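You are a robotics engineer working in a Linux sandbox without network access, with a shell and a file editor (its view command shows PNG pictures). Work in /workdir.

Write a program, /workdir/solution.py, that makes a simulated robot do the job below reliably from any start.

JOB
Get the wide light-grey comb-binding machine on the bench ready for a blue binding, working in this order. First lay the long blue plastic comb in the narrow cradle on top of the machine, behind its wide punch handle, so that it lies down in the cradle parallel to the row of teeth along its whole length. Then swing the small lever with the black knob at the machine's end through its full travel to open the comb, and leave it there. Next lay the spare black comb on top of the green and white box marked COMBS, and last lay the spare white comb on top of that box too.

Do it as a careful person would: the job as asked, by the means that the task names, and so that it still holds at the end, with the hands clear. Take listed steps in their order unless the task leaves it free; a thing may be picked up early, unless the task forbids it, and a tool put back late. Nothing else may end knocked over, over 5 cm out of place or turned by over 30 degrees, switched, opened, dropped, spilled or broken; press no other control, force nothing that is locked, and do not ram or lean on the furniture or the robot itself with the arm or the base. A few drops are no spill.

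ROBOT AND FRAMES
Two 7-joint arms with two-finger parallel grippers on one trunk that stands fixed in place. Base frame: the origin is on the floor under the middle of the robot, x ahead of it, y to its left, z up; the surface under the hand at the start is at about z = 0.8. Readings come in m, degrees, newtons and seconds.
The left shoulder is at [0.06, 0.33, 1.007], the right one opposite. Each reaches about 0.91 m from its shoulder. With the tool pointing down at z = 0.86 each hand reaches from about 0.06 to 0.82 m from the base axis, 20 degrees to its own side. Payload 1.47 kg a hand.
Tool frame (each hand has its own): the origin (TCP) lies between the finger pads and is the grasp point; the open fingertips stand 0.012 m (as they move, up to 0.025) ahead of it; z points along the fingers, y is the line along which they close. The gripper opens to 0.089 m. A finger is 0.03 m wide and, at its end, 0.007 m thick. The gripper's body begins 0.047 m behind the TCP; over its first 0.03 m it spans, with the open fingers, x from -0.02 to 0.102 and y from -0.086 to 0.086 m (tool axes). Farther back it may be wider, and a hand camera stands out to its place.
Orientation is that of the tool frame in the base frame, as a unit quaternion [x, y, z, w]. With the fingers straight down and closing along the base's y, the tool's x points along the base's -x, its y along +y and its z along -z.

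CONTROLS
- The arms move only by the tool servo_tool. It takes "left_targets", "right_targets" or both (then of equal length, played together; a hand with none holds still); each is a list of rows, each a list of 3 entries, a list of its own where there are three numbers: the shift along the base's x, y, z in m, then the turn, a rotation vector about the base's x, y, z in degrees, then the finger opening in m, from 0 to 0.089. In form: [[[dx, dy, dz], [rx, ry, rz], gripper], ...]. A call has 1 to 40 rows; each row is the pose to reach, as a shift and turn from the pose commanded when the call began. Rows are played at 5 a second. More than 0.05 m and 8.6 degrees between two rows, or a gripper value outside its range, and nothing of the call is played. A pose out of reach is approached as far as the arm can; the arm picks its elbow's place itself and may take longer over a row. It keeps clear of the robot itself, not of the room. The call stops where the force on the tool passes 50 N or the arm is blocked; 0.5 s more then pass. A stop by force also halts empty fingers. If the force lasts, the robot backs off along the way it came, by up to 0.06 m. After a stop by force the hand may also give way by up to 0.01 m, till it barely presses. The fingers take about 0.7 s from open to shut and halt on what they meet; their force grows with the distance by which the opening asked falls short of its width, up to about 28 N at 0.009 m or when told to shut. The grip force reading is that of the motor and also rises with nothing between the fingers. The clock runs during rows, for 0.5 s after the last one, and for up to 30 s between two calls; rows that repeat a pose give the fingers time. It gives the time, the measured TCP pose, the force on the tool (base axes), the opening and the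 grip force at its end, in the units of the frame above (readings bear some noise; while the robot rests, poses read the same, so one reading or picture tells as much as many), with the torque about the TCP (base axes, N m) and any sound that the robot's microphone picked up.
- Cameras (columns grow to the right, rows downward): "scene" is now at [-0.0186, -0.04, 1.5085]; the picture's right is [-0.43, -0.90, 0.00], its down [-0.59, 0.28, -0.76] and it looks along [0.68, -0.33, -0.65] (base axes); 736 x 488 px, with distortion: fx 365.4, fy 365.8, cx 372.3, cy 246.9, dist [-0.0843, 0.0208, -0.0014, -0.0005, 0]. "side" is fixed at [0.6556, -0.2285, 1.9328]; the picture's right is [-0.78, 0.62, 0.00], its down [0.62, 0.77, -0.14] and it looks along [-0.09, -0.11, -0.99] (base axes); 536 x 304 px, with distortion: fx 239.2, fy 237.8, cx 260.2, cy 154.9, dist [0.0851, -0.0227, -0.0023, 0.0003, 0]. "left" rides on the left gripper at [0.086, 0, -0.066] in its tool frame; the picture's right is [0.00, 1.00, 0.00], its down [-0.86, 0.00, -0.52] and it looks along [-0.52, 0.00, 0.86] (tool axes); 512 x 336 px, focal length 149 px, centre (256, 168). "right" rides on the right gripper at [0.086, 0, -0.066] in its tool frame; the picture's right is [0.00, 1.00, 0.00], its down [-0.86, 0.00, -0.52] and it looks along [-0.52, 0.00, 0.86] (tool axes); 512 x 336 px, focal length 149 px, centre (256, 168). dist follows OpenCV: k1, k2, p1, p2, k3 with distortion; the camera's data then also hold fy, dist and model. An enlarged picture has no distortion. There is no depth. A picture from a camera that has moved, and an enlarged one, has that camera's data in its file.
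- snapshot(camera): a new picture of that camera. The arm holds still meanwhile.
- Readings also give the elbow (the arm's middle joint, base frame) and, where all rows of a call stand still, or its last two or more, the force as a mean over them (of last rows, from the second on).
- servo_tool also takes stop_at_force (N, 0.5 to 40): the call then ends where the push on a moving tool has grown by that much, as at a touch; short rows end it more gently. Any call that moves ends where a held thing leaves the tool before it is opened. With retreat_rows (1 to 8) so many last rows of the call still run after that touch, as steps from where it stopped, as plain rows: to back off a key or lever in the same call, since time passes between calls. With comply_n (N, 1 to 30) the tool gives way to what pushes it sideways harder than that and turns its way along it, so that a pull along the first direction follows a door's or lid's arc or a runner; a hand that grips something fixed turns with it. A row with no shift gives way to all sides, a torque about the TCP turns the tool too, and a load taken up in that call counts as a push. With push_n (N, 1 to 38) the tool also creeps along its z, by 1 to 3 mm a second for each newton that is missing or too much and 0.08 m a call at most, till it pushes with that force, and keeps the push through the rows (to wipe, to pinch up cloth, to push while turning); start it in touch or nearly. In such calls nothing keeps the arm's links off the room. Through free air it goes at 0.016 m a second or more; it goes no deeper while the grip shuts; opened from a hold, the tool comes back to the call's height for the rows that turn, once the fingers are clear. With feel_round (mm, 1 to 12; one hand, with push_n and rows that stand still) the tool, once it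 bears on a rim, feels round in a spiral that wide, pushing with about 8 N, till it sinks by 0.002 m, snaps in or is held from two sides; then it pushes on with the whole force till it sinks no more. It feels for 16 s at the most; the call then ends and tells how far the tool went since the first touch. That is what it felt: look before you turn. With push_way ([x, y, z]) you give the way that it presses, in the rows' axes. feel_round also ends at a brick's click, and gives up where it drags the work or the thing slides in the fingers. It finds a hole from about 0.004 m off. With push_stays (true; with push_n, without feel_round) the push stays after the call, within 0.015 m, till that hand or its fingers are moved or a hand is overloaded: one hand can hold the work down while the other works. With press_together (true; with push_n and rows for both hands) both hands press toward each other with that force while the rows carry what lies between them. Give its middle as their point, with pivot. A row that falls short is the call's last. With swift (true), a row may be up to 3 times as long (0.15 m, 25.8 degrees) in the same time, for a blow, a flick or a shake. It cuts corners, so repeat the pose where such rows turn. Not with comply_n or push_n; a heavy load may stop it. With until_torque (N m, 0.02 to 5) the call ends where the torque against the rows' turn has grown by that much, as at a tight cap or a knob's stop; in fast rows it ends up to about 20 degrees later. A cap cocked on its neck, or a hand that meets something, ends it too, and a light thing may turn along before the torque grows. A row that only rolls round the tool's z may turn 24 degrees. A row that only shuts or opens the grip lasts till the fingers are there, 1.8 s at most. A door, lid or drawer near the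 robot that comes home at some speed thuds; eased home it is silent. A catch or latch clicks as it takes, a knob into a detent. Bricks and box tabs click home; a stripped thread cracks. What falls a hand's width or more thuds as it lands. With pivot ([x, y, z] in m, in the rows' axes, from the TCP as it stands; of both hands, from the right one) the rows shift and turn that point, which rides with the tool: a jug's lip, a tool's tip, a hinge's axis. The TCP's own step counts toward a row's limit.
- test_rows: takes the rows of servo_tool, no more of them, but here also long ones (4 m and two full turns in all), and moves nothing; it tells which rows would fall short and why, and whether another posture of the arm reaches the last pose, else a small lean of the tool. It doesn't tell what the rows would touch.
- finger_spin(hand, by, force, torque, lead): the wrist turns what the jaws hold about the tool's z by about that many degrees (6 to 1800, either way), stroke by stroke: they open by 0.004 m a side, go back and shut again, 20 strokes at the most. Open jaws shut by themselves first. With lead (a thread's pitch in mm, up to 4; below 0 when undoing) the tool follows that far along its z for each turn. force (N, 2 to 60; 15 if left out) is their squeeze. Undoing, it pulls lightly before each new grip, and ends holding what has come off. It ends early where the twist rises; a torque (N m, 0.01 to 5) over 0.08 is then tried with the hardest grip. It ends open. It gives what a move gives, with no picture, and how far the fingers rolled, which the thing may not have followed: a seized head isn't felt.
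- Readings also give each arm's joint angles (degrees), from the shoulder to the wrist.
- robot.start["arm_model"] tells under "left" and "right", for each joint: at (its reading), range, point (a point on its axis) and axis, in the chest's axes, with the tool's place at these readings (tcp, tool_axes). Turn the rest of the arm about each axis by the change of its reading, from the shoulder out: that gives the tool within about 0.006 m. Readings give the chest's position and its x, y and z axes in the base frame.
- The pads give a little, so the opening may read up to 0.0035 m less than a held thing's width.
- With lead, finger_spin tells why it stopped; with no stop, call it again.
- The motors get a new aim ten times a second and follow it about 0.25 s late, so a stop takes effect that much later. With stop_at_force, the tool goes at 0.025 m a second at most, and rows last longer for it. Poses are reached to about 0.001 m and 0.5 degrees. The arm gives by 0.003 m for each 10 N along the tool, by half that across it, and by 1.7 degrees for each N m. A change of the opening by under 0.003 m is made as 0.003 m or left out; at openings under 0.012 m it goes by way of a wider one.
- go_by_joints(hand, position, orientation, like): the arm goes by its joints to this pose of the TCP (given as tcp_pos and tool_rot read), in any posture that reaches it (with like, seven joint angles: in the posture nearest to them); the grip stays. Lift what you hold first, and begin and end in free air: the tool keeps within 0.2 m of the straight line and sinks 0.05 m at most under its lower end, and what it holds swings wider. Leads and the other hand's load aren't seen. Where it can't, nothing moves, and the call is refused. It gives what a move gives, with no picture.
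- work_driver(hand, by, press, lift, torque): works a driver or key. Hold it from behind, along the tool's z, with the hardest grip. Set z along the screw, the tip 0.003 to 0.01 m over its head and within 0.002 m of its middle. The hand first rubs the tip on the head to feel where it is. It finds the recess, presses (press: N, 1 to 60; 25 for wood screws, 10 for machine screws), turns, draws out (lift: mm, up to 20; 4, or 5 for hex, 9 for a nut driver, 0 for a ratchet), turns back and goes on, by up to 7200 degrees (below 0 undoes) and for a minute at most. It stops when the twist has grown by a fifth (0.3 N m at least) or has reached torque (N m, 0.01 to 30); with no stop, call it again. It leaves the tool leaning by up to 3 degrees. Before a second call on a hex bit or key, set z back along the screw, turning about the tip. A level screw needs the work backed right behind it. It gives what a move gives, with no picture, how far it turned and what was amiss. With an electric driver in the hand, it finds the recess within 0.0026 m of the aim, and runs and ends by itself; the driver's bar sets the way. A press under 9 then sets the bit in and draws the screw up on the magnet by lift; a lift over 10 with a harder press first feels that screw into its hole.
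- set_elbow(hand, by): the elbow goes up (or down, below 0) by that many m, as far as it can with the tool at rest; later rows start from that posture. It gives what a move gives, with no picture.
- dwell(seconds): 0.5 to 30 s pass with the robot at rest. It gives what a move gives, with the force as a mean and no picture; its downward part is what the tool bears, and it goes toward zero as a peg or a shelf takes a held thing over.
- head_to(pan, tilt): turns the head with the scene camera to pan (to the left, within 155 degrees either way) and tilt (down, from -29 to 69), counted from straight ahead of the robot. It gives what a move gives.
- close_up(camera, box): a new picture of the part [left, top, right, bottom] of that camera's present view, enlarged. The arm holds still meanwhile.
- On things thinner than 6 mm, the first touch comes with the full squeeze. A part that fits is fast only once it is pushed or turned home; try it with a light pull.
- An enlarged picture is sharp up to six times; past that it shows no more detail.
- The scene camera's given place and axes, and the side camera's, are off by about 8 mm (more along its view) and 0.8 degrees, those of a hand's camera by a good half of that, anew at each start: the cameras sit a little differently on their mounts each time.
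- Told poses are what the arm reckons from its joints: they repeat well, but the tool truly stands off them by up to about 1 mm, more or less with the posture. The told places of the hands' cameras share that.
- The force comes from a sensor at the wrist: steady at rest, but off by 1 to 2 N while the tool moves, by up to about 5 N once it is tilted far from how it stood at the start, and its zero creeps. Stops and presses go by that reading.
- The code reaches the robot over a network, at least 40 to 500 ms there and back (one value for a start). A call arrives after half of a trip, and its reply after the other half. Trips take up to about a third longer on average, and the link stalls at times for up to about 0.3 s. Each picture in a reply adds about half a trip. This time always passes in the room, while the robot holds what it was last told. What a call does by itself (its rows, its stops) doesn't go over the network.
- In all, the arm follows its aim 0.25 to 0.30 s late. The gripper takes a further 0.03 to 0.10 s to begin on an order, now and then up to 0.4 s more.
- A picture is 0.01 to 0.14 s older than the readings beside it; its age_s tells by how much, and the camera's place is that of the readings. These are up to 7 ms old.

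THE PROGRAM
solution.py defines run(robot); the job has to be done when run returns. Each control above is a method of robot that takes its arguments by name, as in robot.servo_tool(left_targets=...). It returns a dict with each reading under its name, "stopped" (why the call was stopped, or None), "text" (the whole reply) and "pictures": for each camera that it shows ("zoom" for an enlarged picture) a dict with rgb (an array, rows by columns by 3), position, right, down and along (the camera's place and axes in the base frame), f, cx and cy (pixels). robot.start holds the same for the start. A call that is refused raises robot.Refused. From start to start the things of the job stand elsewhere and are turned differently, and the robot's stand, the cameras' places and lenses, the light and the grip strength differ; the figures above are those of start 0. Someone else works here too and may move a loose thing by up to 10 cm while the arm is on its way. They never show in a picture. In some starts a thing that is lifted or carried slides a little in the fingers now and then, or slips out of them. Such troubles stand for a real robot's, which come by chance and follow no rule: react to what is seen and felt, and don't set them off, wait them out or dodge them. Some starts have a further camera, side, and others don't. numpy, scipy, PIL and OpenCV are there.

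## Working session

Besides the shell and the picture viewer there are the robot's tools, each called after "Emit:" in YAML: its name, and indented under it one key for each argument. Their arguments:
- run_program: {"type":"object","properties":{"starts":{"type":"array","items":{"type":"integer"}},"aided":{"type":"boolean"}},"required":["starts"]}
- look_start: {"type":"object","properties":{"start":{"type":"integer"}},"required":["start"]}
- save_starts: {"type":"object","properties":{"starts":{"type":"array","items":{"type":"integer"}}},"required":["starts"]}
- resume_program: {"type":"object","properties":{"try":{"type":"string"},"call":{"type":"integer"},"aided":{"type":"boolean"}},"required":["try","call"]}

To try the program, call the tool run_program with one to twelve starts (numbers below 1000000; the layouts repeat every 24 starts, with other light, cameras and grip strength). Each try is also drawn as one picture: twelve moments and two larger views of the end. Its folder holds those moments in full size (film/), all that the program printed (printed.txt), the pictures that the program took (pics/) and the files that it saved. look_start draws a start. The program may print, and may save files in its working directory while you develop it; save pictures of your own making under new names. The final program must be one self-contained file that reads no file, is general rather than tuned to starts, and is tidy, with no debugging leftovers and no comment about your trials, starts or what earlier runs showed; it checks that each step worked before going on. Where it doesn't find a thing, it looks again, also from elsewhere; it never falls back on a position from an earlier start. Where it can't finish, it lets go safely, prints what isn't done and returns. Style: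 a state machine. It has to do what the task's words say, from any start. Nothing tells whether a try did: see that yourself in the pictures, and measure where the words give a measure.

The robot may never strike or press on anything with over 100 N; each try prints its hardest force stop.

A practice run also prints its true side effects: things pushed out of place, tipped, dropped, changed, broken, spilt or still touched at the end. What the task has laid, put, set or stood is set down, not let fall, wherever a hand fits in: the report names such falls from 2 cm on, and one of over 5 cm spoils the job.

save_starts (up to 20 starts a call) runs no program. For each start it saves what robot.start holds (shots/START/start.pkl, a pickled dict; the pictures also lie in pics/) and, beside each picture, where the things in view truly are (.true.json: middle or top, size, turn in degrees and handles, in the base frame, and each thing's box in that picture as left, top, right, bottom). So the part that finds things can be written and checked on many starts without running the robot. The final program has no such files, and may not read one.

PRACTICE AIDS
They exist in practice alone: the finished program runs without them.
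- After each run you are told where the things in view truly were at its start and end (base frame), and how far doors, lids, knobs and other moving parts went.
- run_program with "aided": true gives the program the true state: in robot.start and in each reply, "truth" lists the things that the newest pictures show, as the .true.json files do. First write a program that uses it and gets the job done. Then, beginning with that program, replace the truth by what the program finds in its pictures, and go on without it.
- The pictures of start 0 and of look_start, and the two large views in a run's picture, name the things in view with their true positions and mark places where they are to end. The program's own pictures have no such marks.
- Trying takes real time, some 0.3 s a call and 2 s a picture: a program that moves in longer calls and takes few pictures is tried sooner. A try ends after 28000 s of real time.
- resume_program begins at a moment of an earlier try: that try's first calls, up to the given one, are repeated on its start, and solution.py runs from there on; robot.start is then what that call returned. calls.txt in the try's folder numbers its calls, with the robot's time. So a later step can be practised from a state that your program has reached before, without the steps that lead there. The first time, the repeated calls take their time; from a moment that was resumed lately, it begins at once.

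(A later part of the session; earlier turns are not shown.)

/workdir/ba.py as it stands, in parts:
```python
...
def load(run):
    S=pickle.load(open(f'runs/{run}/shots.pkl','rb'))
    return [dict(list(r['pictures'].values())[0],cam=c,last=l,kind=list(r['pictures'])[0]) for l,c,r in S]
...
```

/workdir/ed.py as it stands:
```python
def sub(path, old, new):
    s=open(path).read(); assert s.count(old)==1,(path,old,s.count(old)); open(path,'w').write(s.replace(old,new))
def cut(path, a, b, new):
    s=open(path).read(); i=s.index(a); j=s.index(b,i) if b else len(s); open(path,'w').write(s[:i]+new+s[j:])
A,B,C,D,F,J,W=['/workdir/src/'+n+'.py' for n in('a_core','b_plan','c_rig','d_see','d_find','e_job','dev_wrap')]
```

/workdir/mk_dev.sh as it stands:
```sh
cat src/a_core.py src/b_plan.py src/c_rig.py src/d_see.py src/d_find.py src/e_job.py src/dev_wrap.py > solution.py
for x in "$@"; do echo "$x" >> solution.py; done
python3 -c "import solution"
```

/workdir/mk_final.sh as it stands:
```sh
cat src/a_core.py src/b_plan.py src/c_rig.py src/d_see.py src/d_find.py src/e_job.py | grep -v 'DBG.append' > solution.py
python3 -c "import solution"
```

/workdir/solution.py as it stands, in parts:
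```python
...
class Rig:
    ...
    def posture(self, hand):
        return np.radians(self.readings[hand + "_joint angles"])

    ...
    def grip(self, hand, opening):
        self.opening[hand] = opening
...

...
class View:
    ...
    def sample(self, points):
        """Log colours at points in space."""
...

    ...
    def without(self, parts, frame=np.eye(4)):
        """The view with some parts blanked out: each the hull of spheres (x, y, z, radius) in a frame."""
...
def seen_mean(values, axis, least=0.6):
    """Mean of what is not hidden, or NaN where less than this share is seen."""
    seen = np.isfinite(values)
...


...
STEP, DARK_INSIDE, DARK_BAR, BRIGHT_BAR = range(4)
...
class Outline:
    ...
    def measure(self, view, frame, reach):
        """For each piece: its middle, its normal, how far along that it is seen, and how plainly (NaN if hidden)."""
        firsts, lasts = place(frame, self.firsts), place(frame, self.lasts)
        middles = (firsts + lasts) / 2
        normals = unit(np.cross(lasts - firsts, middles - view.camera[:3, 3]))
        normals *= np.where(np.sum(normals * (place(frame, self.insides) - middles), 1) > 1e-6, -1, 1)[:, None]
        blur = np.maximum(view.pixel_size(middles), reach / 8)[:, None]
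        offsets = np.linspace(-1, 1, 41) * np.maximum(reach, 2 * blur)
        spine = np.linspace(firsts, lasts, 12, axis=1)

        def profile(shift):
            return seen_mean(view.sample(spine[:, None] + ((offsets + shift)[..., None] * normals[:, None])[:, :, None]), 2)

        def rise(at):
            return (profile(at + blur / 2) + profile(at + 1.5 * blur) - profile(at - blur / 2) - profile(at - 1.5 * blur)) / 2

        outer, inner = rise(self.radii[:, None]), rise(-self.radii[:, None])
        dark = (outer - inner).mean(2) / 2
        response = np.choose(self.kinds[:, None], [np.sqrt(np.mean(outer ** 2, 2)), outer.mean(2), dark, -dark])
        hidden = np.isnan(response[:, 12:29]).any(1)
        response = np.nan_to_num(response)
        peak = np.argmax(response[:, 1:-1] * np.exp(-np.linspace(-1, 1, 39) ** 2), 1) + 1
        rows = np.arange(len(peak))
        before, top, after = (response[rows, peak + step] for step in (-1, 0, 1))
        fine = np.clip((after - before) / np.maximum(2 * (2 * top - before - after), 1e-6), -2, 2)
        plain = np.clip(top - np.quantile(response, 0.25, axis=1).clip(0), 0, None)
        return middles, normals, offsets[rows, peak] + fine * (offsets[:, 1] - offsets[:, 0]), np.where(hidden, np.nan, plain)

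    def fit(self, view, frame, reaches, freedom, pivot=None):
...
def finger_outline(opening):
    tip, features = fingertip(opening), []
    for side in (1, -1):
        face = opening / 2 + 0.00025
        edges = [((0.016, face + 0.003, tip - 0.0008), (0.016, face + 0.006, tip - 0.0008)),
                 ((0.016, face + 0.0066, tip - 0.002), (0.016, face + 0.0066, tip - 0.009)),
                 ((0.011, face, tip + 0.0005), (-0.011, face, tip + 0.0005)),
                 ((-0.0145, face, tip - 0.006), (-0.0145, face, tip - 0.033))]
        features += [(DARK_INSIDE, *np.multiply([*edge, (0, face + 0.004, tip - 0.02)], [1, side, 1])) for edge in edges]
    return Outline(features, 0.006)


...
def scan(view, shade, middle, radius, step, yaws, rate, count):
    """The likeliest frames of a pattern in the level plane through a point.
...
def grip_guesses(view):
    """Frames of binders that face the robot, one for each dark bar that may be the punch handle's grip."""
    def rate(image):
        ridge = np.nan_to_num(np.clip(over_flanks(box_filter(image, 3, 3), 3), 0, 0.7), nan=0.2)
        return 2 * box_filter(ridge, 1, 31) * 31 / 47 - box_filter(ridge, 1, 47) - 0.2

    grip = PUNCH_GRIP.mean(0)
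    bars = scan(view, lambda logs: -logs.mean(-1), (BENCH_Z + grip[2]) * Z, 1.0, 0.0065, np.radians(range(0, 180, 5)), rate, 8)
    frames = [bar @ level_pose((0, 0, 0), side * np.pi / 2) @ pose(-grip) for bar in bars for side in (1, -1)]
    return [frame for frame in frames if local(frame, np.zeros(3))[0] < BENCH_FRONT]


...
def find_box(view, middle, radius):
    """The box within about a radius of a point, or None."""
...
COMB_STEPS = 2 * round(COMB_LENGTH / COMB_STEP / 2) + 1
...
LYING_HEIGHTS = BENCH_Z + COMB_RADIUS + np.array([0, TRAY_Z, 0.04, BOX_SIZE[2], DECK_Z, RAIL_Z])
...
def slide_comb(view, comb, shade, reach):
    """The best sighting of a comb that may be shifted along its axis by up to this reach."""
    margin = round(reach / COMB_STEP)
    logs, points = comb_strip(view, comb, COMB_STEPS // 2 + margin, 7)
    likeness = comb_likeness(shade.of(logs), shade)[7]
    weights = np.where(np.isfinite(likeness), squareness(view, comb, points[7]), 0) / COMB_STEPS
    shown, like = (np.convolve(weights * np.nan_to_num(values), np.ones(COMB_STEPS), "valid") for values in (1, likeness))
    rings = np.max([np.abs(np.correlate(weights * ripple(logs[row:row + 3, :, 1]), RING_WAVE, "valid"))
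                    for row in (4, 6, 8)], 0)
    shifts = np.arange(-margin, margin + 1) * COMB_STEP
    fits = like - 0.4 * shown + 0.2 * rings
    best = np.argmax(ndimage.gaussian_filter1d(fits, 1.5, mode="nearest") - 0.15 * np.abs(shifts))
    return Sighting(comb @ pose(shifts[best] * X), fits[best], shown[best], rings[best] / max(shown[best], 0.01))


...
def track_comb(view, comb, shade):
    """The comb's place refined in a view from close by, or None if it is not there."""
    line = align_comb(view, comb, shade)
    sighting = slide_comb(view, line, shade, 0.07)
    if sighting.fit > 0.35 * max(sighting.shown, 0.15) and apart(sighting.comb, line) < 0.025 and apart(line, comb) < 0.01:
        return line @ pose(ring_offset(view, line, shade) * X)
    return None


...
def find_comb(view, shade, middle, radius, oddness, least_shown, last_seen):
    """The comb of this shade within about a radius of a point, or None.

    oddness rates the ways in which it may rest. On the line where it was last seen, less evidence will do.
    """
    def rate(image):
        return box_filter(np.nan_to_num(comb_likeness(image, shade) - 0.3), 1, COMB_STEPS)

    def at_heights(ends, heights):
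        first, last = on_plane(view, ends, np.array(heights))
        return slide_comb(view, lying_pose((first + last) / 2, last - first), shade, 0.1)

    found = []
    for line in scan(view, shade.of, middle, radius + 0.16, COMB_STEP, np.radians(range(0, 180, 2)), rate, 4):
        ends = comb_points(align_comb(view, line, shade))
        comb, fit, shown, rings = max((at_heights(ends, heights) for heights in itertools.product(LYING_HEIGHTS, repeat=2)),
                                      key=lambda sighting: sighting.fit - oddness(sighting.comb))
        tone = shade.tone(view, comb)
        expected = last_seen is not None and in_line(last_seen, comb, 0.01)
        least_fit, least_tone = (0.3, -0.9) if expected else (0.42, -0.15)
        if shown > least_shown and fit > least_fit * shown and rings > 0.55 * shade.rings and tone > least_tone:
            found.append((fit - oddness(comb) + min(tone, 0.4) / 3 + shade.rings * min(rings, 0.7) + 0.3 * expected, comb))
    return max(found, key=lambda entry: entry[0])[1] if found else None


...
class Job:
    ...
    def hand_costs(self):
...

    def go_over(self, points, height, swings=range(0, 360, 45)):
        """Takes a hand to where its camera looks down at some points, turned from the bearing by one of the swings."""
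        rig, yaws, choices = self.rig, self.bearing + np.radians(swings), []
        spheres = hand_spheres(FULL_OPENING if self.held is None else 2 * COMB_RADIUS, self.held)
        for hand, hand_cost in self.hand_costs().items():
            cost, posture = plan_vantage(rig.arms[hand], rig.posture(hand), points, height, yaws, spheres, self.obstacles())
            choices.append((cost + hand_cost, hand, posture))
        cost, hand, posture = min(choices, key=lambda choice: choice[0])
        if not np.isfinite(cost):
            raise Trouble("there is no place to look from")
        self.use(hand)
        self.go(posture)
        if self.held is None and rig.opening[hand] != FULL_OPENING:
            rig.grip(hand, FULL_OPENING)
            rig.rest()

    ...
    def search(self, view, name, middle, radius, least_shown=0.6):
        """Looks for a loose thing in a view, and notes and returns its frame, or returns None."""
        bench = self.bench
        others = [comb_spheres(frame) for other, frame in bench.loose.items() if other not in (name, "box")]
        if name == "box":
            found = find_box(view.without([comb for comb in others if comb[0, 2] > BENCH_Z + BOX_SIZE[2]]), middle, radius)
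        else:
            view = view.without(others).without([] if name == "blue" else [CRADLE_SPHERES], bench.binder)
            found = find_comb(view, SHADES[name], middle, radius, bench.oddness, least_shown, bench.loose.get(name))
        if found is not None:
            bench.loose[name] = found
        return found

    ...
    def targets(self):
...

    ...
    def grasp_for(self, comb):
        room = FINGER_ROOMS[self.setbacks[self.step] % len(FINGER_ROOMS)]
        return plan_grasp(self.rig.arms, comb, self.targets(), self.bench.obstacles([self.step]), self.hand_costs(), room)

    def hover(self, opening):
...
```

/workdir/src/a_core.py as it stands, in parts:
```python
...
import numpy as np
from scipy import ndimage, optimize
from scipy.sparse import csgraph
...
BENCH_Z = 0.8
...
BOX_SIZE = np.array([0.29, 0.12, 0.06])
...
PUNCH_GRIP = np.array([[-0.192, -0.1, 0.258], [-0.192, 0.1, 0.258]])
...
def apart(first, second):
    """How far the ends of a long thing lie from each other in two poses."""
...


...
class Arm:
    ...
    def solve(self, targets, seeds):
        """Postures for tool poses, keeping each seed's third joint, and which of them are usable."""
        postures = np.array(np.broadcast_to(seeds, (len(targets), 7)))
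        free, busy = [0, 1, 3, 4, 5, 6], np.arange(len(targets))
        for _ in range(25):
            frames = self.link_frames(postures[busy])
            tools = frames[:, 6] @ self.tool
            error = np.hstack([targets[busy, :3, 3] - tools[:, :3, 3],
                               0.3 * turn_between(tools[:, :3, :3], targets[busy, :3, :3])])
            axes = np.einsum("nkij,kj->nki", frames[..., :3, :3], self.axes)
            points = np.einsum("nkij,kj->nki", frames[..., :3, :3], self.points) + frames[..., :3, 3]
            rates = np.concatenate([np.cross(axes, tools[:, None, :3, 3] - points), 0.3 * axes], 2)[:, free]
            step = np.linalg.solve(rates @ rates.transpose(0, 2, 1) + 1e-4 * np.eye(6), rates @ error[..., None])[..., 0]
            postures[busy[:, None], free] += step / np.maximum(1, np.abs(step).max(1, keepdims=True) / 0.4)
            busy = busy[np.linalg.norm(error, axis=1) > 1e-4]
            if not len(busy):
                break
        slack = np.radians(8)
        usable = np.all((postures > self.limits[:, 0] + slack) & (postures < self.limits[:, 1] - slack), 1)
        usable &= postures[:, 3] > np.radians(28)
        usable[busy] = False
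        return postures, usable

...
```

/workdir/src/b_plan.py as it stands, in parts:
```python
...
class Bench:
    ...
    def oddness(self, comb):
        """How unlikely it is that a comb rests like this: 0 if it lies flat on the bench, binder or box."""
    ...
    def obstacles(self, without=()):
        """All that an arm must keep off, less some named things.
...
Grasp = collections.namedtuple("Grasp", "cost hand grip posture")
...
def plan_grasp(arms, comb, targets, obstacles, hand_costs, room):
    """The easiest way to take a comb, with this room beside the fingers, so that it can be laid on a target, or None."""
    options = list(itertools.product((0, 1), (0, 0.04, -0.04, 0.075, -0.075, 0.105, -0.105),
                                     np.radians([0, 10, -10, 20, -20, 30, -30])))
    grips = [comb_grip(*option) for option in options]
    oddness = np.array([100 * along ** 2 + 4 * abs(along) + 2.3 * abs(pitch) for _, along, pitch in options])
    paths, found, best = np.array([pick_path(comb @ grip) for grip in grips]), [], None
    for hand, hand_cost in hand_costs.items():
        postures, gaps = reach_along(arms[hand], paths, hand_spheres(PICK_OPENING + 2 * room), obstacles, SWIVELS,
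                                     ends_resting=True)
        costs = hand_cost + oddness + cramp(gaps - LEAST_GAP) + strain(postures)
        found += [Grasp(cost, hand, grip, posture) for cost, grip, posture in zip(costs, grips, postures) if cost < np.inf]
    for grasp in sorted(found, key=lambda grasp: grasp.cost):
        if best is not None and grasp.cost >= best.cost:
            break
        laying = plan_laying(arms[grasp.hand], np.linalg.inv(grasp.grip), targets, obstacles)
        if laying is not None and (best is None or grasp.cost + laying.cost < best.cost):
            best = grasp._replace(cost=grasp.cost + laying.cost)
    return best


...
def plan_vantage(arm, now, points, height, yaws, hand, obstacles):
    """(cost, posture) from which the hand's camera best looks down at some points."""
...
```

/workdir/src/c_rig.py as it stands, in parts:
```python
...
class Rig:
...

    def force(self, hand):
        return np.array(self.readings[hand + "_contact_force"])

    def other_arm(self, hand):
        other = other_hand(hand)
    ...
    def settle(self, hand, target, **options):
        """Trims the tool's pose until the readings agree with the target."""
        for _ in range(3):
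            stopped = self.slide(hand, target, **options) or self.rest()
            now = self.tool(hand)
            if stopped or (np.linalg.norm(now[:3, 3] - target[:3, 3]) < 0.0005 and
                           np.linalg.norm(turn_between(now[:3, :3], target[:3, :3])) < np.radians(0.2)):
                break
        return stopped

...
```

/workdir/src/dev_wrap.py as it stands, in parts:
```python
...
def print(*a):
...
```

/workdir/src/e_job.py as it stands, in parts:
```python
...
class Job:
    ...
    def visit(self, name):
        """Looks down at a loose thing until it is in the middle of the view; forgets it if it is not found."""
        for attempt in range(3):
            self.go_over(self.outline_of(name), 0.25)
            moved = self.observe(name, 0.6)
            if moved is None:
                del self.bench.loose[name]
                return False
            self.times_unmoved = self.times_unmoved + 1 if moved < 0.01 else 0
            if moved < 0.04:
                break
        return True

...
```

```bash
cd /workdir; grep -c Hollowed src/a_core.py src/b_plan.py; cat > /tmp/e2.py <<'EOF'
from ed import *
sub(A, '''            step = np.linalg.solve(rates @ rates.transpose(0, 2, 1) + 1e-4 * np.eye(6), rates @ error[..., None])[..., 0]
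''', '''            damped = rates @ rates.transpose(0, 2, 1) + 1e-4 * np.eye(6)
            step = np.linalg.solve(damped, rates @ error[..., None])[..., 0]
''')
sub(B, '''"""The easiest way to take a comb, with this room beside the fingers, so that it can be laid on a target, or None."""''',
 '''"""The easiest grasp of a comb, with this room beside the fingers, from which it can go on a target, or None."""''')
sub(B, '''        found += [Grasp(cost, hand, grip, posture) for cost, grip, posture in zip(costs, grips, postures) if cost < np.inf]
''', '''        found += [Grasp(costs[i], hand, grips[i], postures[i]) for i in np.flatnonzero(costs < np.inf)]
''')
sub(D, '''            return seen_mean(view.sample(spine[:, None] + ((offsets + shift)[..., None] * normals[:, None])[:, :, None]), 2)
''', '''            sideways = (offsets + shift)[..., None] * normals[:, None]
            return seen_mean(view.sample(spine[:, None] + sideways[:, :, None]), 2)
''')
sub(D, '''            return (profile(at + blur / 2) + profile(at + 1.5 * blur) - profile(at - blur / 2) - profile(at - 1.5 * blur)) / 2
''', '''            return sum(profile(at + part * blur) - profile(at - part * blur) for part in (0.5, 1.5)) / 2
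''')
sub(D, '''        return middles, normals, offsets[rows, peak] + fine * (offsets[:, 1] - offsets[:, 0]), np.where(hidden, np.nan, plain)
''', '''        seen_at = offsets[rows, peak] + fine * (offsets[:, 1] - offsets[:, 0])
        return middles, normals, seen_at, np.where(hidden, np.nan, plain)
''')
sub(F, '''        features += [(DARK_INSIDE, *np.multiply([*edge, (0, face + 0.004, tip - 0.02)], [1, side, 1])) for edge in edges]
''', '''        inside = (0, face + 0.004, tip - 0.02)
        features += [(DARK_INSIDE, *np.multiply([*edge, inside], [1, side, 1])) for edge in edges]
''')
sub(F, '''    grip = PUNCH_GRIP.mean(0)
    bars = scan(view, lambda logs: -logs.mean(-1), (BENCH_Z + grip[2]) * Z, 1.0, 0.0065, np.radians(range(0, 180, 5)), rate, 8)
''', '''    grip, yaws = PUNCH_GRIP.mean(0), np.radians(range(0, 180, 5))
    bars = scan(view, lambda logs: -logs.mean(-1), (BENCH_Z + grip[2]) * Z, 1.0, 0.0065, yaws, rate, 8)
''')
sub(F, '''    shown, like = (np.convolve(weights * np.nan_to_num(values), np.ones(COMB_STEPS), "valid") for values in (1, likeness))
''', '''    shown = np.convolve(weights, np.ones(COMB_STEPS), "valid")
    like = np.convolve(weights * np.nan_to_num(likeness), np.ones(COMB_STEPS), "valid")
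''')
sub(F, '''    if sighting.fit > 0.35 * max(sighting.shown, 0.15) and apart(sighting.comb, line) < 0.025 and apart(line, comb) < 0.01:
''', '''    unmoved = apart(sighting.comb, line) < 0.025 and apart(line, comb) < 0.01
    if unmoved and sighting.fit > 0.35 * max(sighting.shown, 0.15):
''')
sub(F, '''        comb, fit, shown, rings = max((at_heights(ends, heights) for heights in itertools.product(LYING_HEIGHTS, repeat=2)),
                                      key=lambda sighting: sighting.fit - oddness(sighting.comb))
''', '''        sightings = [at_heights(ends, heights) for heights in itertools.product(LYING_HEIGHTS, repeat=2)]
        comb, fit, shown, rings = max(sightings, key=lambda sighting: sighting.fit - oddness(sighting.comb))
''')
sub(F, '''            found.append((fit - oddness(comb) + min(tone, 0.4) / 3 + shade.rings * min(rings, 0.7) + 0.3 * expected, comb))
''', '''            score = fit - oddness(comb) + min(tone, 0.4) / 3 + shade.rings * min(rings, 0.7) + 0.3 * expected
            found.append((score, comb))
''')
sub(J, '''            cost, posture = plan_vantage(rig.arms[hand], rig.posture(hand), points, height, yaws, spheres, self.obstacles())
''', '''            cost, posture = plan_vantage(rig.arms[hand], rig.posture(hand), points, height, yaws, spheres,
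                                         self.obstacles())
''')
sub(J, '''            found = find_box(view.without([comb for comb in others if comb[0, 2] > BENCH_Z + BOX_SIZE[2]]), middle, radius)
''', '''            on_top = [comb for comb in others if comb[0, 2] > BENCH_Z + BOX_SIZE[2]]
            found = find_box(view.without(on_top), middle, radius)
''')
sub(J, '''        return plan_grasp(self.rig.arms, comb, self.targets(), self.bench.obstacles([self.step]), self.hand_costs(), room)
''', '''        obstacles = self.bench.obstacles([self.step])
        return plan_grasp(self.rig.arms, comb, self.targets(), obstacles, self.hand_costs(), room)
''')
EOF
PYTHONPATH=. python3 /tmp/e2.py; sh mk_final.sh; awk 'length>120{print FNR": "$0}' solution.py
cat > unused.py <<'EOF'
import ast,re,collections
src=open('solution.py').read();t=ast.parse(src)
uses=collections.Counter()
for n in ast.walk(t):
    if isinstance(n,ast.Name) and isinstance(n.ctx,ast.Load): uses[n.id]+=1
    if isinstance(n,ast.Attribute) and isinstance(n.ctx,ast.Load): uses[n.attr]+=1
for n in ast.walk(t):
    if isinstance(n,(ast.FunctionDef,ast.ClassDef)) and not uses[n.name] and not n.name.startswith('__'): print('def',n.name)
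    if isinstance(n,ast.Name) and isinstance(n.ctx,ast.Store) and not uses[n.id]: print('name',n.id,n.lineno)
    if isinstance(n,ast.Attribute) and isinstance(n.ctx,ast.Store) and not uses[n.attr]: print('attr',n.attr,n.lineno)
    if isinstance(n,(ast.Import,ast.ImportFrom)):
        for a in n.names:
            if not uses[a.asname or a.name]: print('import',a.name)
    if isinstance(n,ast.FunctionDef):
        loc=collections.Counter(m.id for m in ast.walk(n) if isinstance(m,ast.Name) and isinstance(m.ctx,ast.Load))
        for m in ast.walk(n):
            if isinstance(m,ast.Name) and isinstance(m.ctx,ast.Store) and not loc[m.id] and m.id!='_': print('local',n.name,m.id,m.lineno)
        for a in n.args.args:
            if not loc[a.arg] and a.arg!='self': print('arg',n.name,a.arg)
EOF
python3 unused.py; grep -o 'SAB = .*' -r runs/018_start20/ 2>/dev/null | head -2; ls runs/018_start20; grep -h "sabotage" runs/018_start20/log.txt; history | tail -1
```

```text
src/a_core.py:1
src/b_plan.py:2
import optimize
def run
def force
local visit attempt 1350
name _ 341
name _ 1050
name _ 247
name _ 655
name _ 886
name attempt 1350
name _ 471
name _ 518
name _ 490
name _ 526
name _ 586
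name _ 474
name _ 587
runs/018_start20/solution.py:SAB = {}
runs/018_start20/solution.py:SAB = {26.9: ('drag','black',(0.03,-0.043)), -27.4: ('drag','black',(0.04,-0.035)), -59.3: ('drag','blue',(0.042,0.05)), 25.0: ('drop','blue','binder',(-0.275,0.02,0.06),105), 10.0: ('drop','black','box',(0.03,0.055,0.07),25), 22.7: ('drop','blue','binder',(0,0,0.125),102)}
calls.txt
film
film.png
log.txt
looks.pkl
pics
printed.txt
solution.py
PRINT sabotage drop True
```

```bash
cd /workdir; cat > /tmp/e3.py <<'EOF'
from ed import *
sub(A,'from scipy import ndimage, optimize','from scipy import ndimage')
sub(C,'''    def force(self, hand):
        return np.array(self.readings[hand + "_contact_force"])

''','')
sub(J,'for attempt in range(3)','for _ in range(3)')
EOF
PYTHONPATH=. python3 /tmp/e3.py; python3 - <<'EOF'
import pickle
for s in range(24):
    st=pickle.load(open(f'/workdir/shots/{s}/start.pkl','rb')); print(s, st['head pan, tilt'], end='; ')
EOF
grep -n "optimize" *.py | head
```

```text
0 [-25.6, 40.7]; 1 [17.2, 49.4]; 2 [26.9, 56.3]; 3 [24.3, 52.2]; 4 [21.1, 56.0]; 5 [25.0, 66.5]; 6 [17.5, 58.9]; 7 [39.2, 46.6]; 8 [34.1, 50.7]; 9 [21.8, 59.3]; 10 [23.1, 63.9]; 11 [45.6, 57.4]; 12 [10.0, 56.8]; 13 [-27.4, 43.2]; 14 [30.7, 54.7]; 15 [-54.4, 38.2]; 16 [31.1, 53.0]; 17 [11.7, 56.6]; 18 [-59.3, 43.5]; 19 [18.4, 58.0]; 20 [22.7, 53.4]; 21 [28.8, 51.8]; 22 [20.6, 53.8]; 23 [42.8, 58.9]; ba.py:3:from scipy.optimize import least_squares
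joint.py:58:s=optimize.least_squares(res,x,jac_sparsity=S,max_nfev=40);x=s.x
solution.py:12:from scipy import ndimage, optimize
```

```bash
cd /workdir; sh mk_dev.sh "SAB = {22.7: ('drop','blue','binder',(0,0,0.125),102), 18.4: ('drop','blue','binder',(-0.06,0,0.17),90), 28.8: ('drop','black','binder',(-0.1,0.3,0.12),20), 17.2: ('drop','blue','binder',(0.025,0,0.16),93), 24.3: ('drop','white','binder',(-0.13,0.2,0.15),10)}"
```

```text
(no output)
```

Emit:
run_program:
  starts: [20,19,21,1,3]
  aided: true

```text
start 20: the program ran to its end; ended at 424 s after 221 calls; force stops 0; side effects: none; picture: runs/019_start20/film.png
truly, at the start (base frame, m): binding comb middle [0.28, 0.05, 0.806], turned 90.0 degrees; comb cradle top [0.6, 0.05, 0.875], turned -90.0 degrees; comb opening lever middle [0.59, -0.138, 0.928], turned to 0.0 degrees (shut 0.0, open 70.0); binding comb middle [0.47, 0.29, 0.806], turned 0.0 degrees; comb box middle [0.366, 0.535, 0.83], turned -100.0 degrees; binding comb middle [0.47, 0.33, 0.806], turned 0.0 degrees; comb binder lever middle [0.441, 0.05, 1.011], turned to -0.0 degrees (shut 0.0, open 55.0); comb binder middle [0.485, 0.05, 0.846], turned -90.0 degrees; ink pad middle [0.536, -0.27, 0.808], turned -90.0 degrees
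truly, at the end (base frame, m): binding comb middle [0.601, 0.053, 0.881], turned 90.0 degrees; comb cradle top [0.6, 0.05, 0.875], turned -90.0 degrees; comb opening lever middle [0.517, -0.138, 0.877], turned to 70.0 degrees (shut 0.0, open 70.0); binding comb middle [0.387, 0.531, 0.866], turned 79.0 degrees; comb box middle [0.366, 0.535, 0.83], turned -100.0 degrees; binding comb middle [0.343, 0.539, 0.866], turned 80.0 degrees
truly, parts that move: comb opening lever turns from 0 (shut) to 70 (open) degrees: 0 at the start, 0 to 70 on the way, 70 at the end; comb binder lever turns from 0 (shut) to 55 (open) degrees: -0 at the start, -0 to -0 on the way, -0 at the end; time stamp print bar slides from 0 (shut) to 2 (open) mm: -0 at the start, -0 to -0 on the way, -0 at the end; sharpener crank turns from 0 (shut) to 360 (open) degrees: 0 at the start, 0 to 0 on the way, 0 at the end; check writer lever turns from 0 (shut) to 55 (open) degrees: -0 at the start, -0 to -0 on the way, -0 at the end; bench window right lock lever turns from 0 (shut) to 140 (open) degrees: -0 at the start, -0 to -0 on the way, -0 at the end
carry: the blue comb is not in the fingers

start 19: the program ran to its end; ended at 624 s after 254 calls; force stops 0; side effects: none; picture: runs/019_start19/film.png
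truly, at the start (base frame, m): binding comb middle [0.28, -0.05, 0.806], turned 90.0 degrees; comb cradle top [0.6, -0.05, 0.875], turned -90.0 degrees; comb opening lever middle [0.59, -0.238, 0.928], turned to 0.0 degrees (shut 0.0, open 70.0); binding comb middle [0.47, 0.19, 0.806], turned 0.0 degrees; comb box middle [0.33, 0.507, 0.83], turned -94.0 degrees; binding comb middle [0.47, 0.23, 0.806], turned 0.0 degrees; comb binder lever middle [0.441, -0.05, 1.011], turned to -0.0 degrees (shut 0.0, open 55.0); comb binder middle [0.485, -0.05, 0.846], turned -90.0 degrees; check writer lever middle [0.791, 0.32, 0.973], turned to -0.0 degrees (shut 0.0, open 55.0); ink pad middle [0.536, -0.37, 0.808], turned -90.0 degrees
truly, at the end (base frame, m): binding comb middle [0.515, -0.051, 0.907], turned 76.0 degrees; comb cradle top [0.6, -0.05, 0.875], turned -90.0 degrees; comb opening lever middle [0.59, -0.238, 0.928], turned to 0.0 degrees (shut 0.0, open 70.0); binding comb middle [0.47, 0.19, 0.806], turned 0.0 degrees; comb box middle [0.33, 0.507, 0.83], turned -94.0 degrees; binding comb middle [0.47, 0.23, 0.806], turned 0.0 degrees
truly, parts that move: comb opening lever turns from 0 (shut) to 70 (open) degrees: 0 at the start, 0 to 0 on the way, 0 at the end; comb binder lever turns from 0 (shut) to 55 (open) degrees: -0 at the start, -0 to -0 on the way, -0 at the end; check writer lever turns from 0 (shut) to 55 (open) degrees: -0 at the start, -0 to -0 on the way, -0 at the end; time stamp print bar slides from 0 (shut) to 2 (open) mm: -0 at the start, -0 to -0 on the way, -0 at the end; sharpener crank turns from 0 (shut) to 360 (open) degrees: 0 at the start, 0 to 0 on the way, 0 at the end; seal embosser lever turns from 0 (shut) to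 55 (open) degrees: -0 at the start, -0 to -0 on the way, -0 at the end; bench window right crank turns from 0 (shut) to 1440 (open) degrees: 0 at the start, 0 to 0 on the way, 0 at the end; heavy stapler lever turns from 0 (shut) to 55 (open) degrees: -0 at the start, -0 to -0 on the way, -0 at the end
carry: the blue comb is not in the fingers
make_room: the blue comb is not where it was
approach: the blue comb is not where it was
make_room: the fingers did not come down on the comb
make_room: the blue comb is not where it was
approach: the blue comb is not where it was
approach: the blue comb is not where it was
make_room: the fingers did not come down on the comb
approach: the blue comb is not where it was
make_room: the blue comb is not where it was
make_room: the blue comb is not where it was
approach: the blue comb is not where it was
Not done: laying the blue comb in the cradle
Not done: swinging the lever through its travel
Not done: laying the black comb on the box
Not done: laying the white comb on the box

start 21: the program ran to its end; ended at 417 s after 225 calls; force stops 0; side effects: none; picture: runs/019_start21/film.png
truly, at the start (base frame, m): binding comb middle [0.28, 0.05, 0.806], turned 90.0 degrees; comb cradle top [0.6, 0.05, 0.875], turned -90.0 degrees; comb opening lever middle [0.59, -0.138, 0.928], turned to 0.0 degrees (shut 0.0, open 70.0); binding comb middle [0.47, 0.29, 0.806], turned 0.0 degrees; comb box middle [0.326, 0.532, 0.83], turned -127.0 degrees; binding comb middle [0.47, 0.33, 0.806], turned 0.0 degrees; comb binder lever middle [0.441, 0.05, 1.011], turned to -0.0 degrees (shut 0.0, open 55.0); comb binder middle [0.485, 0.05, 0.846], turned -90.0 degrees; ink pad middle [0.536, -0.27, 0.808],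 turned -90.0 degrees
truly, at the end (base frame, m): binding comb middle [0.6, 0.052, 0.881], turned 90.0 degrees; comb cradle top [0.6, 0.05, 0.875], turned -90.0 degrees; comb opening lever middle [0.517, -0.138, 0.877], turned to 70.0 degrees (shut 0.0, open 70.0); binding comb middle [0.339, 0.511, 0.866], turned 53.0 degrees; comb box middle [0.326, 0.532, 0.83], turned -127.0 degrees; binding comb middle [0.314, 0.545, 0.866], turned 53.0 degrees
truly, parts that move: comb opening lever turns from 0 (shut) to 70 (open) degrees: 0 at the start, 0 to 70 on the way, 70 at the end; comb binder lever turns from 0 (shut) to 55 (open) degrees: -0 at the start, -0 to -0 on the way, -0 at the end; time stamp print bar slides from 0 (shut) to 2 (open) mm: -0 at the start, -0 to -0 on the way, -0 at the end; sharpener crank turns from 0 (shut) to 360 (open) degrees: 0 at the start, 0 to 0 on the way, 0 at the end; check writer lever turns from 0 (shut) to 55 (open) degrees: -0 at the start, -0 to -0 on the way, -0 at the end; bench window right lock lever turns from 0 (shut) to 140 (open) degrees: -0 at the start, -0 to -0 on the way, -0 at the end; bench window right crank turns from 0 (shut) to 1440 (open) degrees: 0 at the start, 0 to 0 on the way, 0 at the end
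carry: the black comb is not in the fingers

start 1: the program ran to its end; ended at 363 s after 196 calls; force stops 0; side effects: none; picture: runs/019_start1/film.png
truly, at the start (base frame, m): binding comb middle [0.28, -0.05, 0.806], turned 90.0 degrees; comb cradle top [0.6, -0.05, 0.875], turned -90.0 degrees; comb opening lever middle [0.59, -0.238, 0.928], turned to 0.0 degrees (shut 0.0, open 70.0); binding comb middle [0.47, 0.19, 0.806], turned 0.0 degrees; comb box middle [0.32, 0.451, 0.83], turned -49.0 degrees; binding comb middle [0.47, 0.23, 0.806], turned 0.0 degrees; comb binder lever middle [0.441, -0.05, 1.011], turned to -0.0 degrees (shut 0.0, open 55.0); comb binder middle [0.485, -0.05, 0.846], turned -90.0 degrees; ink pad middle [0.536, -0.37, 0.808], turned -90.0 degrees
truly, at the end (base frame, m): binding comb middle [0.601, -0.049, 0.881], turned 90.0 degrees; comb cradle top [0.6, -0.05, 0.875], turned -90.0 degrees; comb opening lever middle [0.517, -0.238, 0.877], turned to 70.0 degrees (shut 0.0, open 70.0); binding comb middle [0.337, 0.463, 0.866], turned -48.0 degrees; comb box middle [0.32, 0.451, 0.83], turned -49.0 degrees; binding comb middle [0.305, 0.435, 0.866], turned -49.0 degrees
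truly, parts that move: comb opening lever turns from 0 (shut) to 70 (open) degrees: 0 at the start, 0 to 70 on the way, 70 at the end; comb binder lever turns from 0 (shut) to 55 (open) degrees: -0 at the start, -0 to -0 on the way, -0 at the end; sharpener crank turns from 0 (shut) to 360 (open) degrees: 0 at the start, 0 to 0 on the way, 0 at the end; check writer lever turns from 0 (shut) to 55 (open) degrees: -0 at the start, -0 to -0 on the way, -0 at the end; time stamp print bar slides from 0 (shut) to 2 (open) mm: -0 at the start, -0 to -0 on the way, -0 at the end; seal embosser lever turns from 0 (shut) to 55 (open) degrees: -0 at the start, -0 to -0 on the way, -0 at the end; heavy stapler lever turns from 0 (shut) to 55 (open) degrees: -0 at the start, -0 to -0 on the way, -0 at the end; bench window right crank turns from 0 (shut) to 1440 (open) degrees: 0 at the start, 0 to 0 on the way, 0 at the end

start 3: the program ran to its end; ended at 814 s after 378 calls; force stops 0; side effects: comb white was dropped, not set down; binding comb was let fall 14 cm into its place; picture: runs/019_start3/film.png
truly, at the start (base frame, m): binding comb middle [0.33, 0.2, 0.806], turned 90.0 degrees; comb cradle top [0.65, 0.2, 0.875], turned -90.0 degrees; comb opening lever middle [0.64, 0.012, 0.928], turned to 0.0 degrees (shut 0.0, open 70.0); binding comb middle [0.52, 0.44, 0.806], turned 0.0 degrees; comb box middle [0.361, 0.645, 0.83], turned -136.0 degrees; binding comb middle [0.52, 0.48, 0.806], turned 0.0 degrees; comb binder lever middle [0.491, 0.2, 1.011], turned to -0.0 degrees (shut 0.0, open 55.0)
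truly, at the end (base frame, m): binding comb middle [0.648, 0.194, 0.881], turned 90.0 degrees; comb cradle top [0.65, 0.2, 0.875], turned -90.0 degrees; comb opening lever middle [0.567, 0.012, 0.877], turned to 70.0 degrees (shut 0.0, open 70.0); binding comb middle [0.379, 0.629, 0.866], turned 43.0 degrees; comb box middle [0.361, 0.645, 0.83], turned -136.0 degrees; binding comb middle [0.508, 0.424, 0.806], turned 0.0 degrees
truly, parts that move: comb opening lever turns from 0 (shut) to 70 (open) degrees: 0 at the start, 0 to 70 on the way, 70 at the end; comb binder lever turns from 0 (shut) to 55 (open) degrees: -0 at the start, -0 to -0 on the way, -0 at the end; sharpener crank turns from 0 (shut) to 360 (open) degrees: 0 at the start, 0 to 0 on the way, 0 at the end; check writer lever turns from 0 (shut) to 55 (open) degrees: -0 at the start, -0 to -0 on the way, -0 at the end; time stamp print bar slides from 0 (shut) to 2 (open) mm: -0 at the start, -0 to -0 on the way, -0 at the end; bench window right crank turns from 0 (shut) to 1440 (open) degrees: 0 at the start, 0 to 0 on the way, 0 at the end; bench window left lock lever turns from 0 (shut) to 140 (open) degrees: -0 at the start, -0 to -0 on the way, -0 at the end; bench window right lock lever turns from 0 (shut) to 140 (open) degrees: -0 at the start, -0 to -0 on the way, -0 at the end
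take: the fingers did not come down beside the comb
carry: the white comb is not in the fingers
Not found: white
Not found: white
Not found: white
Not found: white
Not found: white
Not found: white
Not done: laying the white comb on the box
```

```bash
cd /workdir; grep -v '^  \. ' runs/019_start3/log.txt | awk '/sabotage/{f=1} f' | cut -c1-230 | head -50; cat sv.py; cat cand.py
```

```text
PRINT sabotage drop True
PRINT carry: the white comb is not in the fingers
STATE recover white 337 
STATE locate white 340 
   TRUE white off [ -11.   28. -144.] tilt 90
  find_comb #34 ('white', None) 
STATE find_things white 348 
   TRUE white off [0. 0. 0.] tilt 90
  find_comb #35 ('white', None) 
   TRUE white off [0. 0. 0.] tilt 90
  find_comb #36 ('white', None) 
   TRUE white off [0. 0. 0.] tilt 90
  find_comb #37 ('white', None) 
   TRUE white off [0. 0. 0.] tilt 90
  find_comb #38 ('white', None) 
   TRUE white off [0. 0. 0.] tilt 90
  find_comb #39 ('white', None) 
   TRUE white off [0. 0. 0.] tilt 90
  find_comb #40 ('white', None) 
   TRUE white off [0. 0. 0.] tilt 90
  find_comb #41 ('white', None) 
PRINT Not found: white
STATE find_things white 417 
   TRUE white off [0. 0. 0.] tilt 90
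  find_comb #42 ('white', None) 
   TRUE white off [0. 0. 0.] tilt 90
  find_comb #43 ('white', None) 
   TRUE white off [0. 0. 0.] tilt 90
  find_comb #44 ('white', None) 
   TRUE white off [0. 0. 0.] tilt 90
  find_comb #45 ('white', None) 
   TRUE white off [0. 0. 0.] tilt 90
  find_comb #46 ('white', None) 
   TRUE white off [0. 0. 0.] tilt 90
  find_comb #47 ('white', None) 
   TRUE white off [0. 0. 0.] tilt 90
  find_comb #48 ('white', None) 
PRINT Not found: white
STATE find_things white 489 
   TRUE white off [0. 0. 0.] tilt 90
  find_comb #49 ('white', None) 
   TRUE white off [0. 0. 0.] tilt 90
  find_comb #50 ('white', None) 
   TRUE white off [0. 0. 0.] tilt 90
  find_comb #51 ('white', None) 
   TRUE white off [0. 0. 0.] tilt 90
  find_comb #52 ('white', None) 
   TRUE white off [0. 0. 0.] tilt 90
  find_comb #53 ('white', None) 
   TRUE white off [0. 0. 0.] tilt 90
import sys,pickle,cv2,numpy as np
ims=[]
for a in sys.argv[1:]:
    run,i=a.split(':')
    d=pickle.load(open(f'runs/{run}/looks.pkl','rb'))['log'][int(i)]
    im=np.ascontiguousarray(d['pic']['rgb'][...,::-1]);im=cv2.resize(im,(736,483),interpolation=cv2.INTER_CUBIC)
    cv2.putText(im,a,(5,15),0,0.5,(0,0,255),1);ims.append(im)
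while len(ims)%2 and len(ims)>1: ims.append(ims[0]*0)
cv2.imwrite('v/sv.png',np.vstack([np.hstack(ims[i:i+2]) for i in range(0,len(ims),2)]))
import rp
from rp import *
ims=[]
for a in sys.argv[1:]:
  run,k,c=a.split(':')
  for i,d,job in jobs(run):
    if i==int(k):
        view=job.look(None);C=[];op=rp.paleness
        def pl(v,comb): C.append(comb);return op(v,comb)
        rp.paleness=pl;DBG.clear();T=d['true'][c]
        f=job.search(view,c,job.bench.loose.get(c,T)[:3,3],0.12,0.6);rp.paleness=op
        im=cv2.resize(np.nan_to_num(np.exp(view.logs)-15).clip(0,255).astype(np.uint8)[...,::-1],None,fx=1.6,fy=1.6,interpolation=cv2.INTER_CUBIC)
        for n,(comb,x) in enumerate(zip(C,[x for x in DBG if x[0]=='comb'])):
            P=((view.project(comb_points(comb))+0.5)*1.6).astype(int);cv2.line(im,tuple(P[0]),tuple(P[1]),(0,0,255),1);cv2.putText(im,str(n),tuple(P[0]),0,0.5,(255,0,255),2)
            print(a,n,perr(comb,T).round(),np.round(x[1:],2),job.bench.oddness(comb))
        ims.append(im)
while len(ims)%2 and len(ims)>1: ims.append(ims[0]*0)
cv2.imwrite('v/sv.png',np.vstack([np.hstack(ims[i:i+2]) for i in range(0,len(ims),2)]))
```

```bash
cd /workdir; grep -v '^  \. ' runs/019_start19/log.txt | awk '/sabotage/{f=1} f' | cut -c1-230 | head -50
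```

```text
PRINT sabotage drop True
PRINT carry: the blue comb is not in the fingers
STATE recover blue 124 
STATE locate blue 127 
   TRUE blue off [  0.  -1. -64.] tilt 1
  find_comb #8 ('blue', [-2.0, -2.0, -25.0, 0.9, 0.0]) comb[0.53,0.85,0.1,0.0] comb[0.35,0.58,0.14,0.0]
  find_comb #9 ('blue', [0.5, 1.8, -25.0, -0.0, 0.0]) comb[0.61,0.94,0.27,0.0] comb[0.4,0.77,0.27,0.0]
  find_comb #10 ('white', [-3.0, 1.0, 0.0, 0.2, 0.0]) comb[0.5,0.94,0.91,0.6]
  find_comb #11 ('black', [-4.9, -4.3, 0.0, 0.0, 0.0]) comb[0.67,0.93,0.94,0.9] comb[0.37,0.92,0.24,0.95] comb[0.39,0.93,0.27,1.04]
STATE approach blue 145 
  plan_grasp #11 None 
STATE make_room blue 145 
  plan_grasp #11 None 
  plan_grasp #11 ('left', 4.68, -0.09, [-30.0, 0.0]) 
  plan_drag #11 ('left', 2.16, -0.1, [0.0, -12.0]) 
  track_comb #12 None track[0.14,0.22,0.24,1.04]
PRINT make_room: the blue comb is not where it was
STATE recover blue 175 
STATE locate blue 178 
  find_comb #13 ('blue', [0.6, 0.7, -25.0, -0.3, 0.0]) comb[0.6,0.94,0.17,0.0] comb[0.44,0.83,0.33,0.0] comb[0.25,0.52,0.36,0.0]
  find_comb #14 ('white', [-3.0, 1.0, 0.0, 0.0, 0.0]) comb[0.5,0.94,0.91,0.59]
  find_comb #15 ('black', [-4.6, -4.4, 0.0, -0.1, 0.0]) comb[0.65,0.93,0.93,0.83] comb[0.33,0.9,0.15,0.76] comb[0.36,0.91,0.19,0.59]
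STATE approach blue 188 
  plan_grasp #15 ('left', 3.3, 0.07, [0.0, 0.0]) 
  track_comb #16 None track[0.38,0.6,3.1,0.77]
PRINT approach: the blue comb is not where it was
STATE recover blue 206 
STATE locate blue 210 
  find_comb #17 ('blue', [0.7, 1.2, -25.0, 0.1, 0.0]) comb[0.6,0.94,0.18,0.0]
  find_comb #18 ('white', [-3.0, 1.4, 0.0, 0.2, 0.0]) comb[0.51,0.94,0.9,0.6]
  find_comb #19 ('black', [-4.5, -3.7, 0.0, -0.1, 0.0]) comb[0.65,0.93,0.91,0.88] comb[0.36,0.91,0.24,1.01]
STATE approach blue 221 
  plan_grasp #19 None 
STATE make_room blue 221 
  plan_grasp #19 ('right', 4.23, -0.09, [30.0, 0.0]) 
  plan_drag #19 ('left', 2.06, -0.1, [0.0, -12.0]) 
  track_comb #20 [1.2, -4.9, -25.0, 1.6, 0.0] track[0.14,0.22,0.48,0.98] wave[0.39]
  feel 12.1
PRINT make_room: the fingers did not come down on the comb
STATE recover blue 259 
STATE locate blue 266 
   TRUE blue off [-3. -1.  0.] tilt 1
  find_comb #21 ('blue', [124.9, 4.9, -25.0, 3.3, 0.0]) comb[0.6,0.94,0.19,0.0] comb[0.29,0.72,0.38,0.0] comb[0.31,0.67,0.26,0.0]
  find_comb #22 ('blue', [3.9, 6.7, -25.0, -1.0, 0.0]) comb[0.55,0.85,0.27,0.0] comb[0.3,0.44,0.57,0.0] comb[0.33,0.52,0.29,0.0] comb[0.49,0.89,0.29,0.0]
  find_comb #23 ('blue', [-3.3, 1.9, -25.0, 0.0, 0.0]) comb[0.62,0.94,0.31,0.0] comb[0.33,0.68,0.33,0.0]
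  find_comb #24 ('white', [-2.9, 0.7, 0.0, 0.0, 0.0]) comb[0.51,0.94,0.89,0.56]
  find_comb #25 ('black', [-4.4, -4.4, 0.0, 0.0, 0.0]) comb[0.65,0.94,0.85,0.89] comb[0.3,0.87,0.15,0.83]
STATE approach blue 292 
  plan_grasp #25 None 
STATE make_room blue 292 
```

```bash
cd /workdir; python3 sv.py 019_start3:34 019_start3:35 019_start19:9 019_start19:12; cat rp.py
```

```text
"""replay comb searches on logged looks: rp.py <runglob,...> <part>"""
import pickle,glob,sys,time,types,os
DBG=[]
for f in ('a_core','b_plan','c_rig','d_see','d_find','e_job'): exec(open(f'src/{f}.py').read())
np.set_printoptions(precision=2,suppress=True,linewidth=170)
def perr(f,t):
    f=facing(f,t);e=local(t,f[:3,3])*1000
    return np.r_[e,np.degrees(np.arcsin(f[:3,0]@t[:3,1])),np.degrees(np.arcsin(f[2,0]))]
def jobs(run):
    D=pickle.load(open(f'runs/{run}/looks.pkl','rb'))
    robot=types.SimpleNamespace(start=D['start']);job=Job(robot)
    for i,d in enumerate(D['log']):
        job.rig.readings.update(d['readings']);job.eyes.mounts=d['mounts'];job.hand=d['hand'];job.held=d['held'];job.step=d['step']
        vars(job.bench).update(copy.deepcopy(d['bench']))
        job.eyes.close_up=lambda *a,d=d:d['pic']
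        yield i,d,job
def runs_of(pats):
    return sorted(os.path.basename(os.path.dirname(p)) for g in pats.split(',') for p in glob.glob(f'runs/{g}/looks.pkl'))
if __name__=='__main__':
  n=bad=0
  for run in runs_of(sys.argv[1])[int(sys.argv[2])::2]:
    last=None
    for i,d,job in jobs(run):
        if d['state'] not in('locate','find_things','review','locate_box'): continue
        key=tuple(d['readings'][d['hand']+'_tcp_pos'])
        if key==last: continue
        last=key
        view=job.look(None);loose=dict(job.bench.loose)
        for c in SHADES:
            T=d['true'][c];w=view
            if c==d['step'] and d['held'] is not None: continue
            pts=comb_points(T,21);shown=np.mean(np.isfinite(view.sample(pts[None])[0,:,0])*squareness(view,T,pts))
            if shown<0.8 or c!='blue' and c!=d['step'] and d['state']=='review': continue
            if c=='blue' and d['step'] not in('blue',None): continue
            for know in (1,0):
                job.bench.loose=dict(loose) if know else {k:v for k,v in loose.items() if k=='box' or (k=='white' and c=='black')}
                DBG.clear();f=job.search(view,c,T[:3,3]+[0.02,0.02,0],0.12,0.6);n+=1
                e=None if f is None else perr(f,T).round().astype(int)
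                ok=[np.round(x[1:],2).tolist() for x in DBG if x[1]>0.3*x[2] and x[2]>0.6]
                if e is None or np.abs(e).max()>9: bad+=1;print(run,i,d['state'][:4],d['step'],c,know,e,ok)
  print(n,bad)
```

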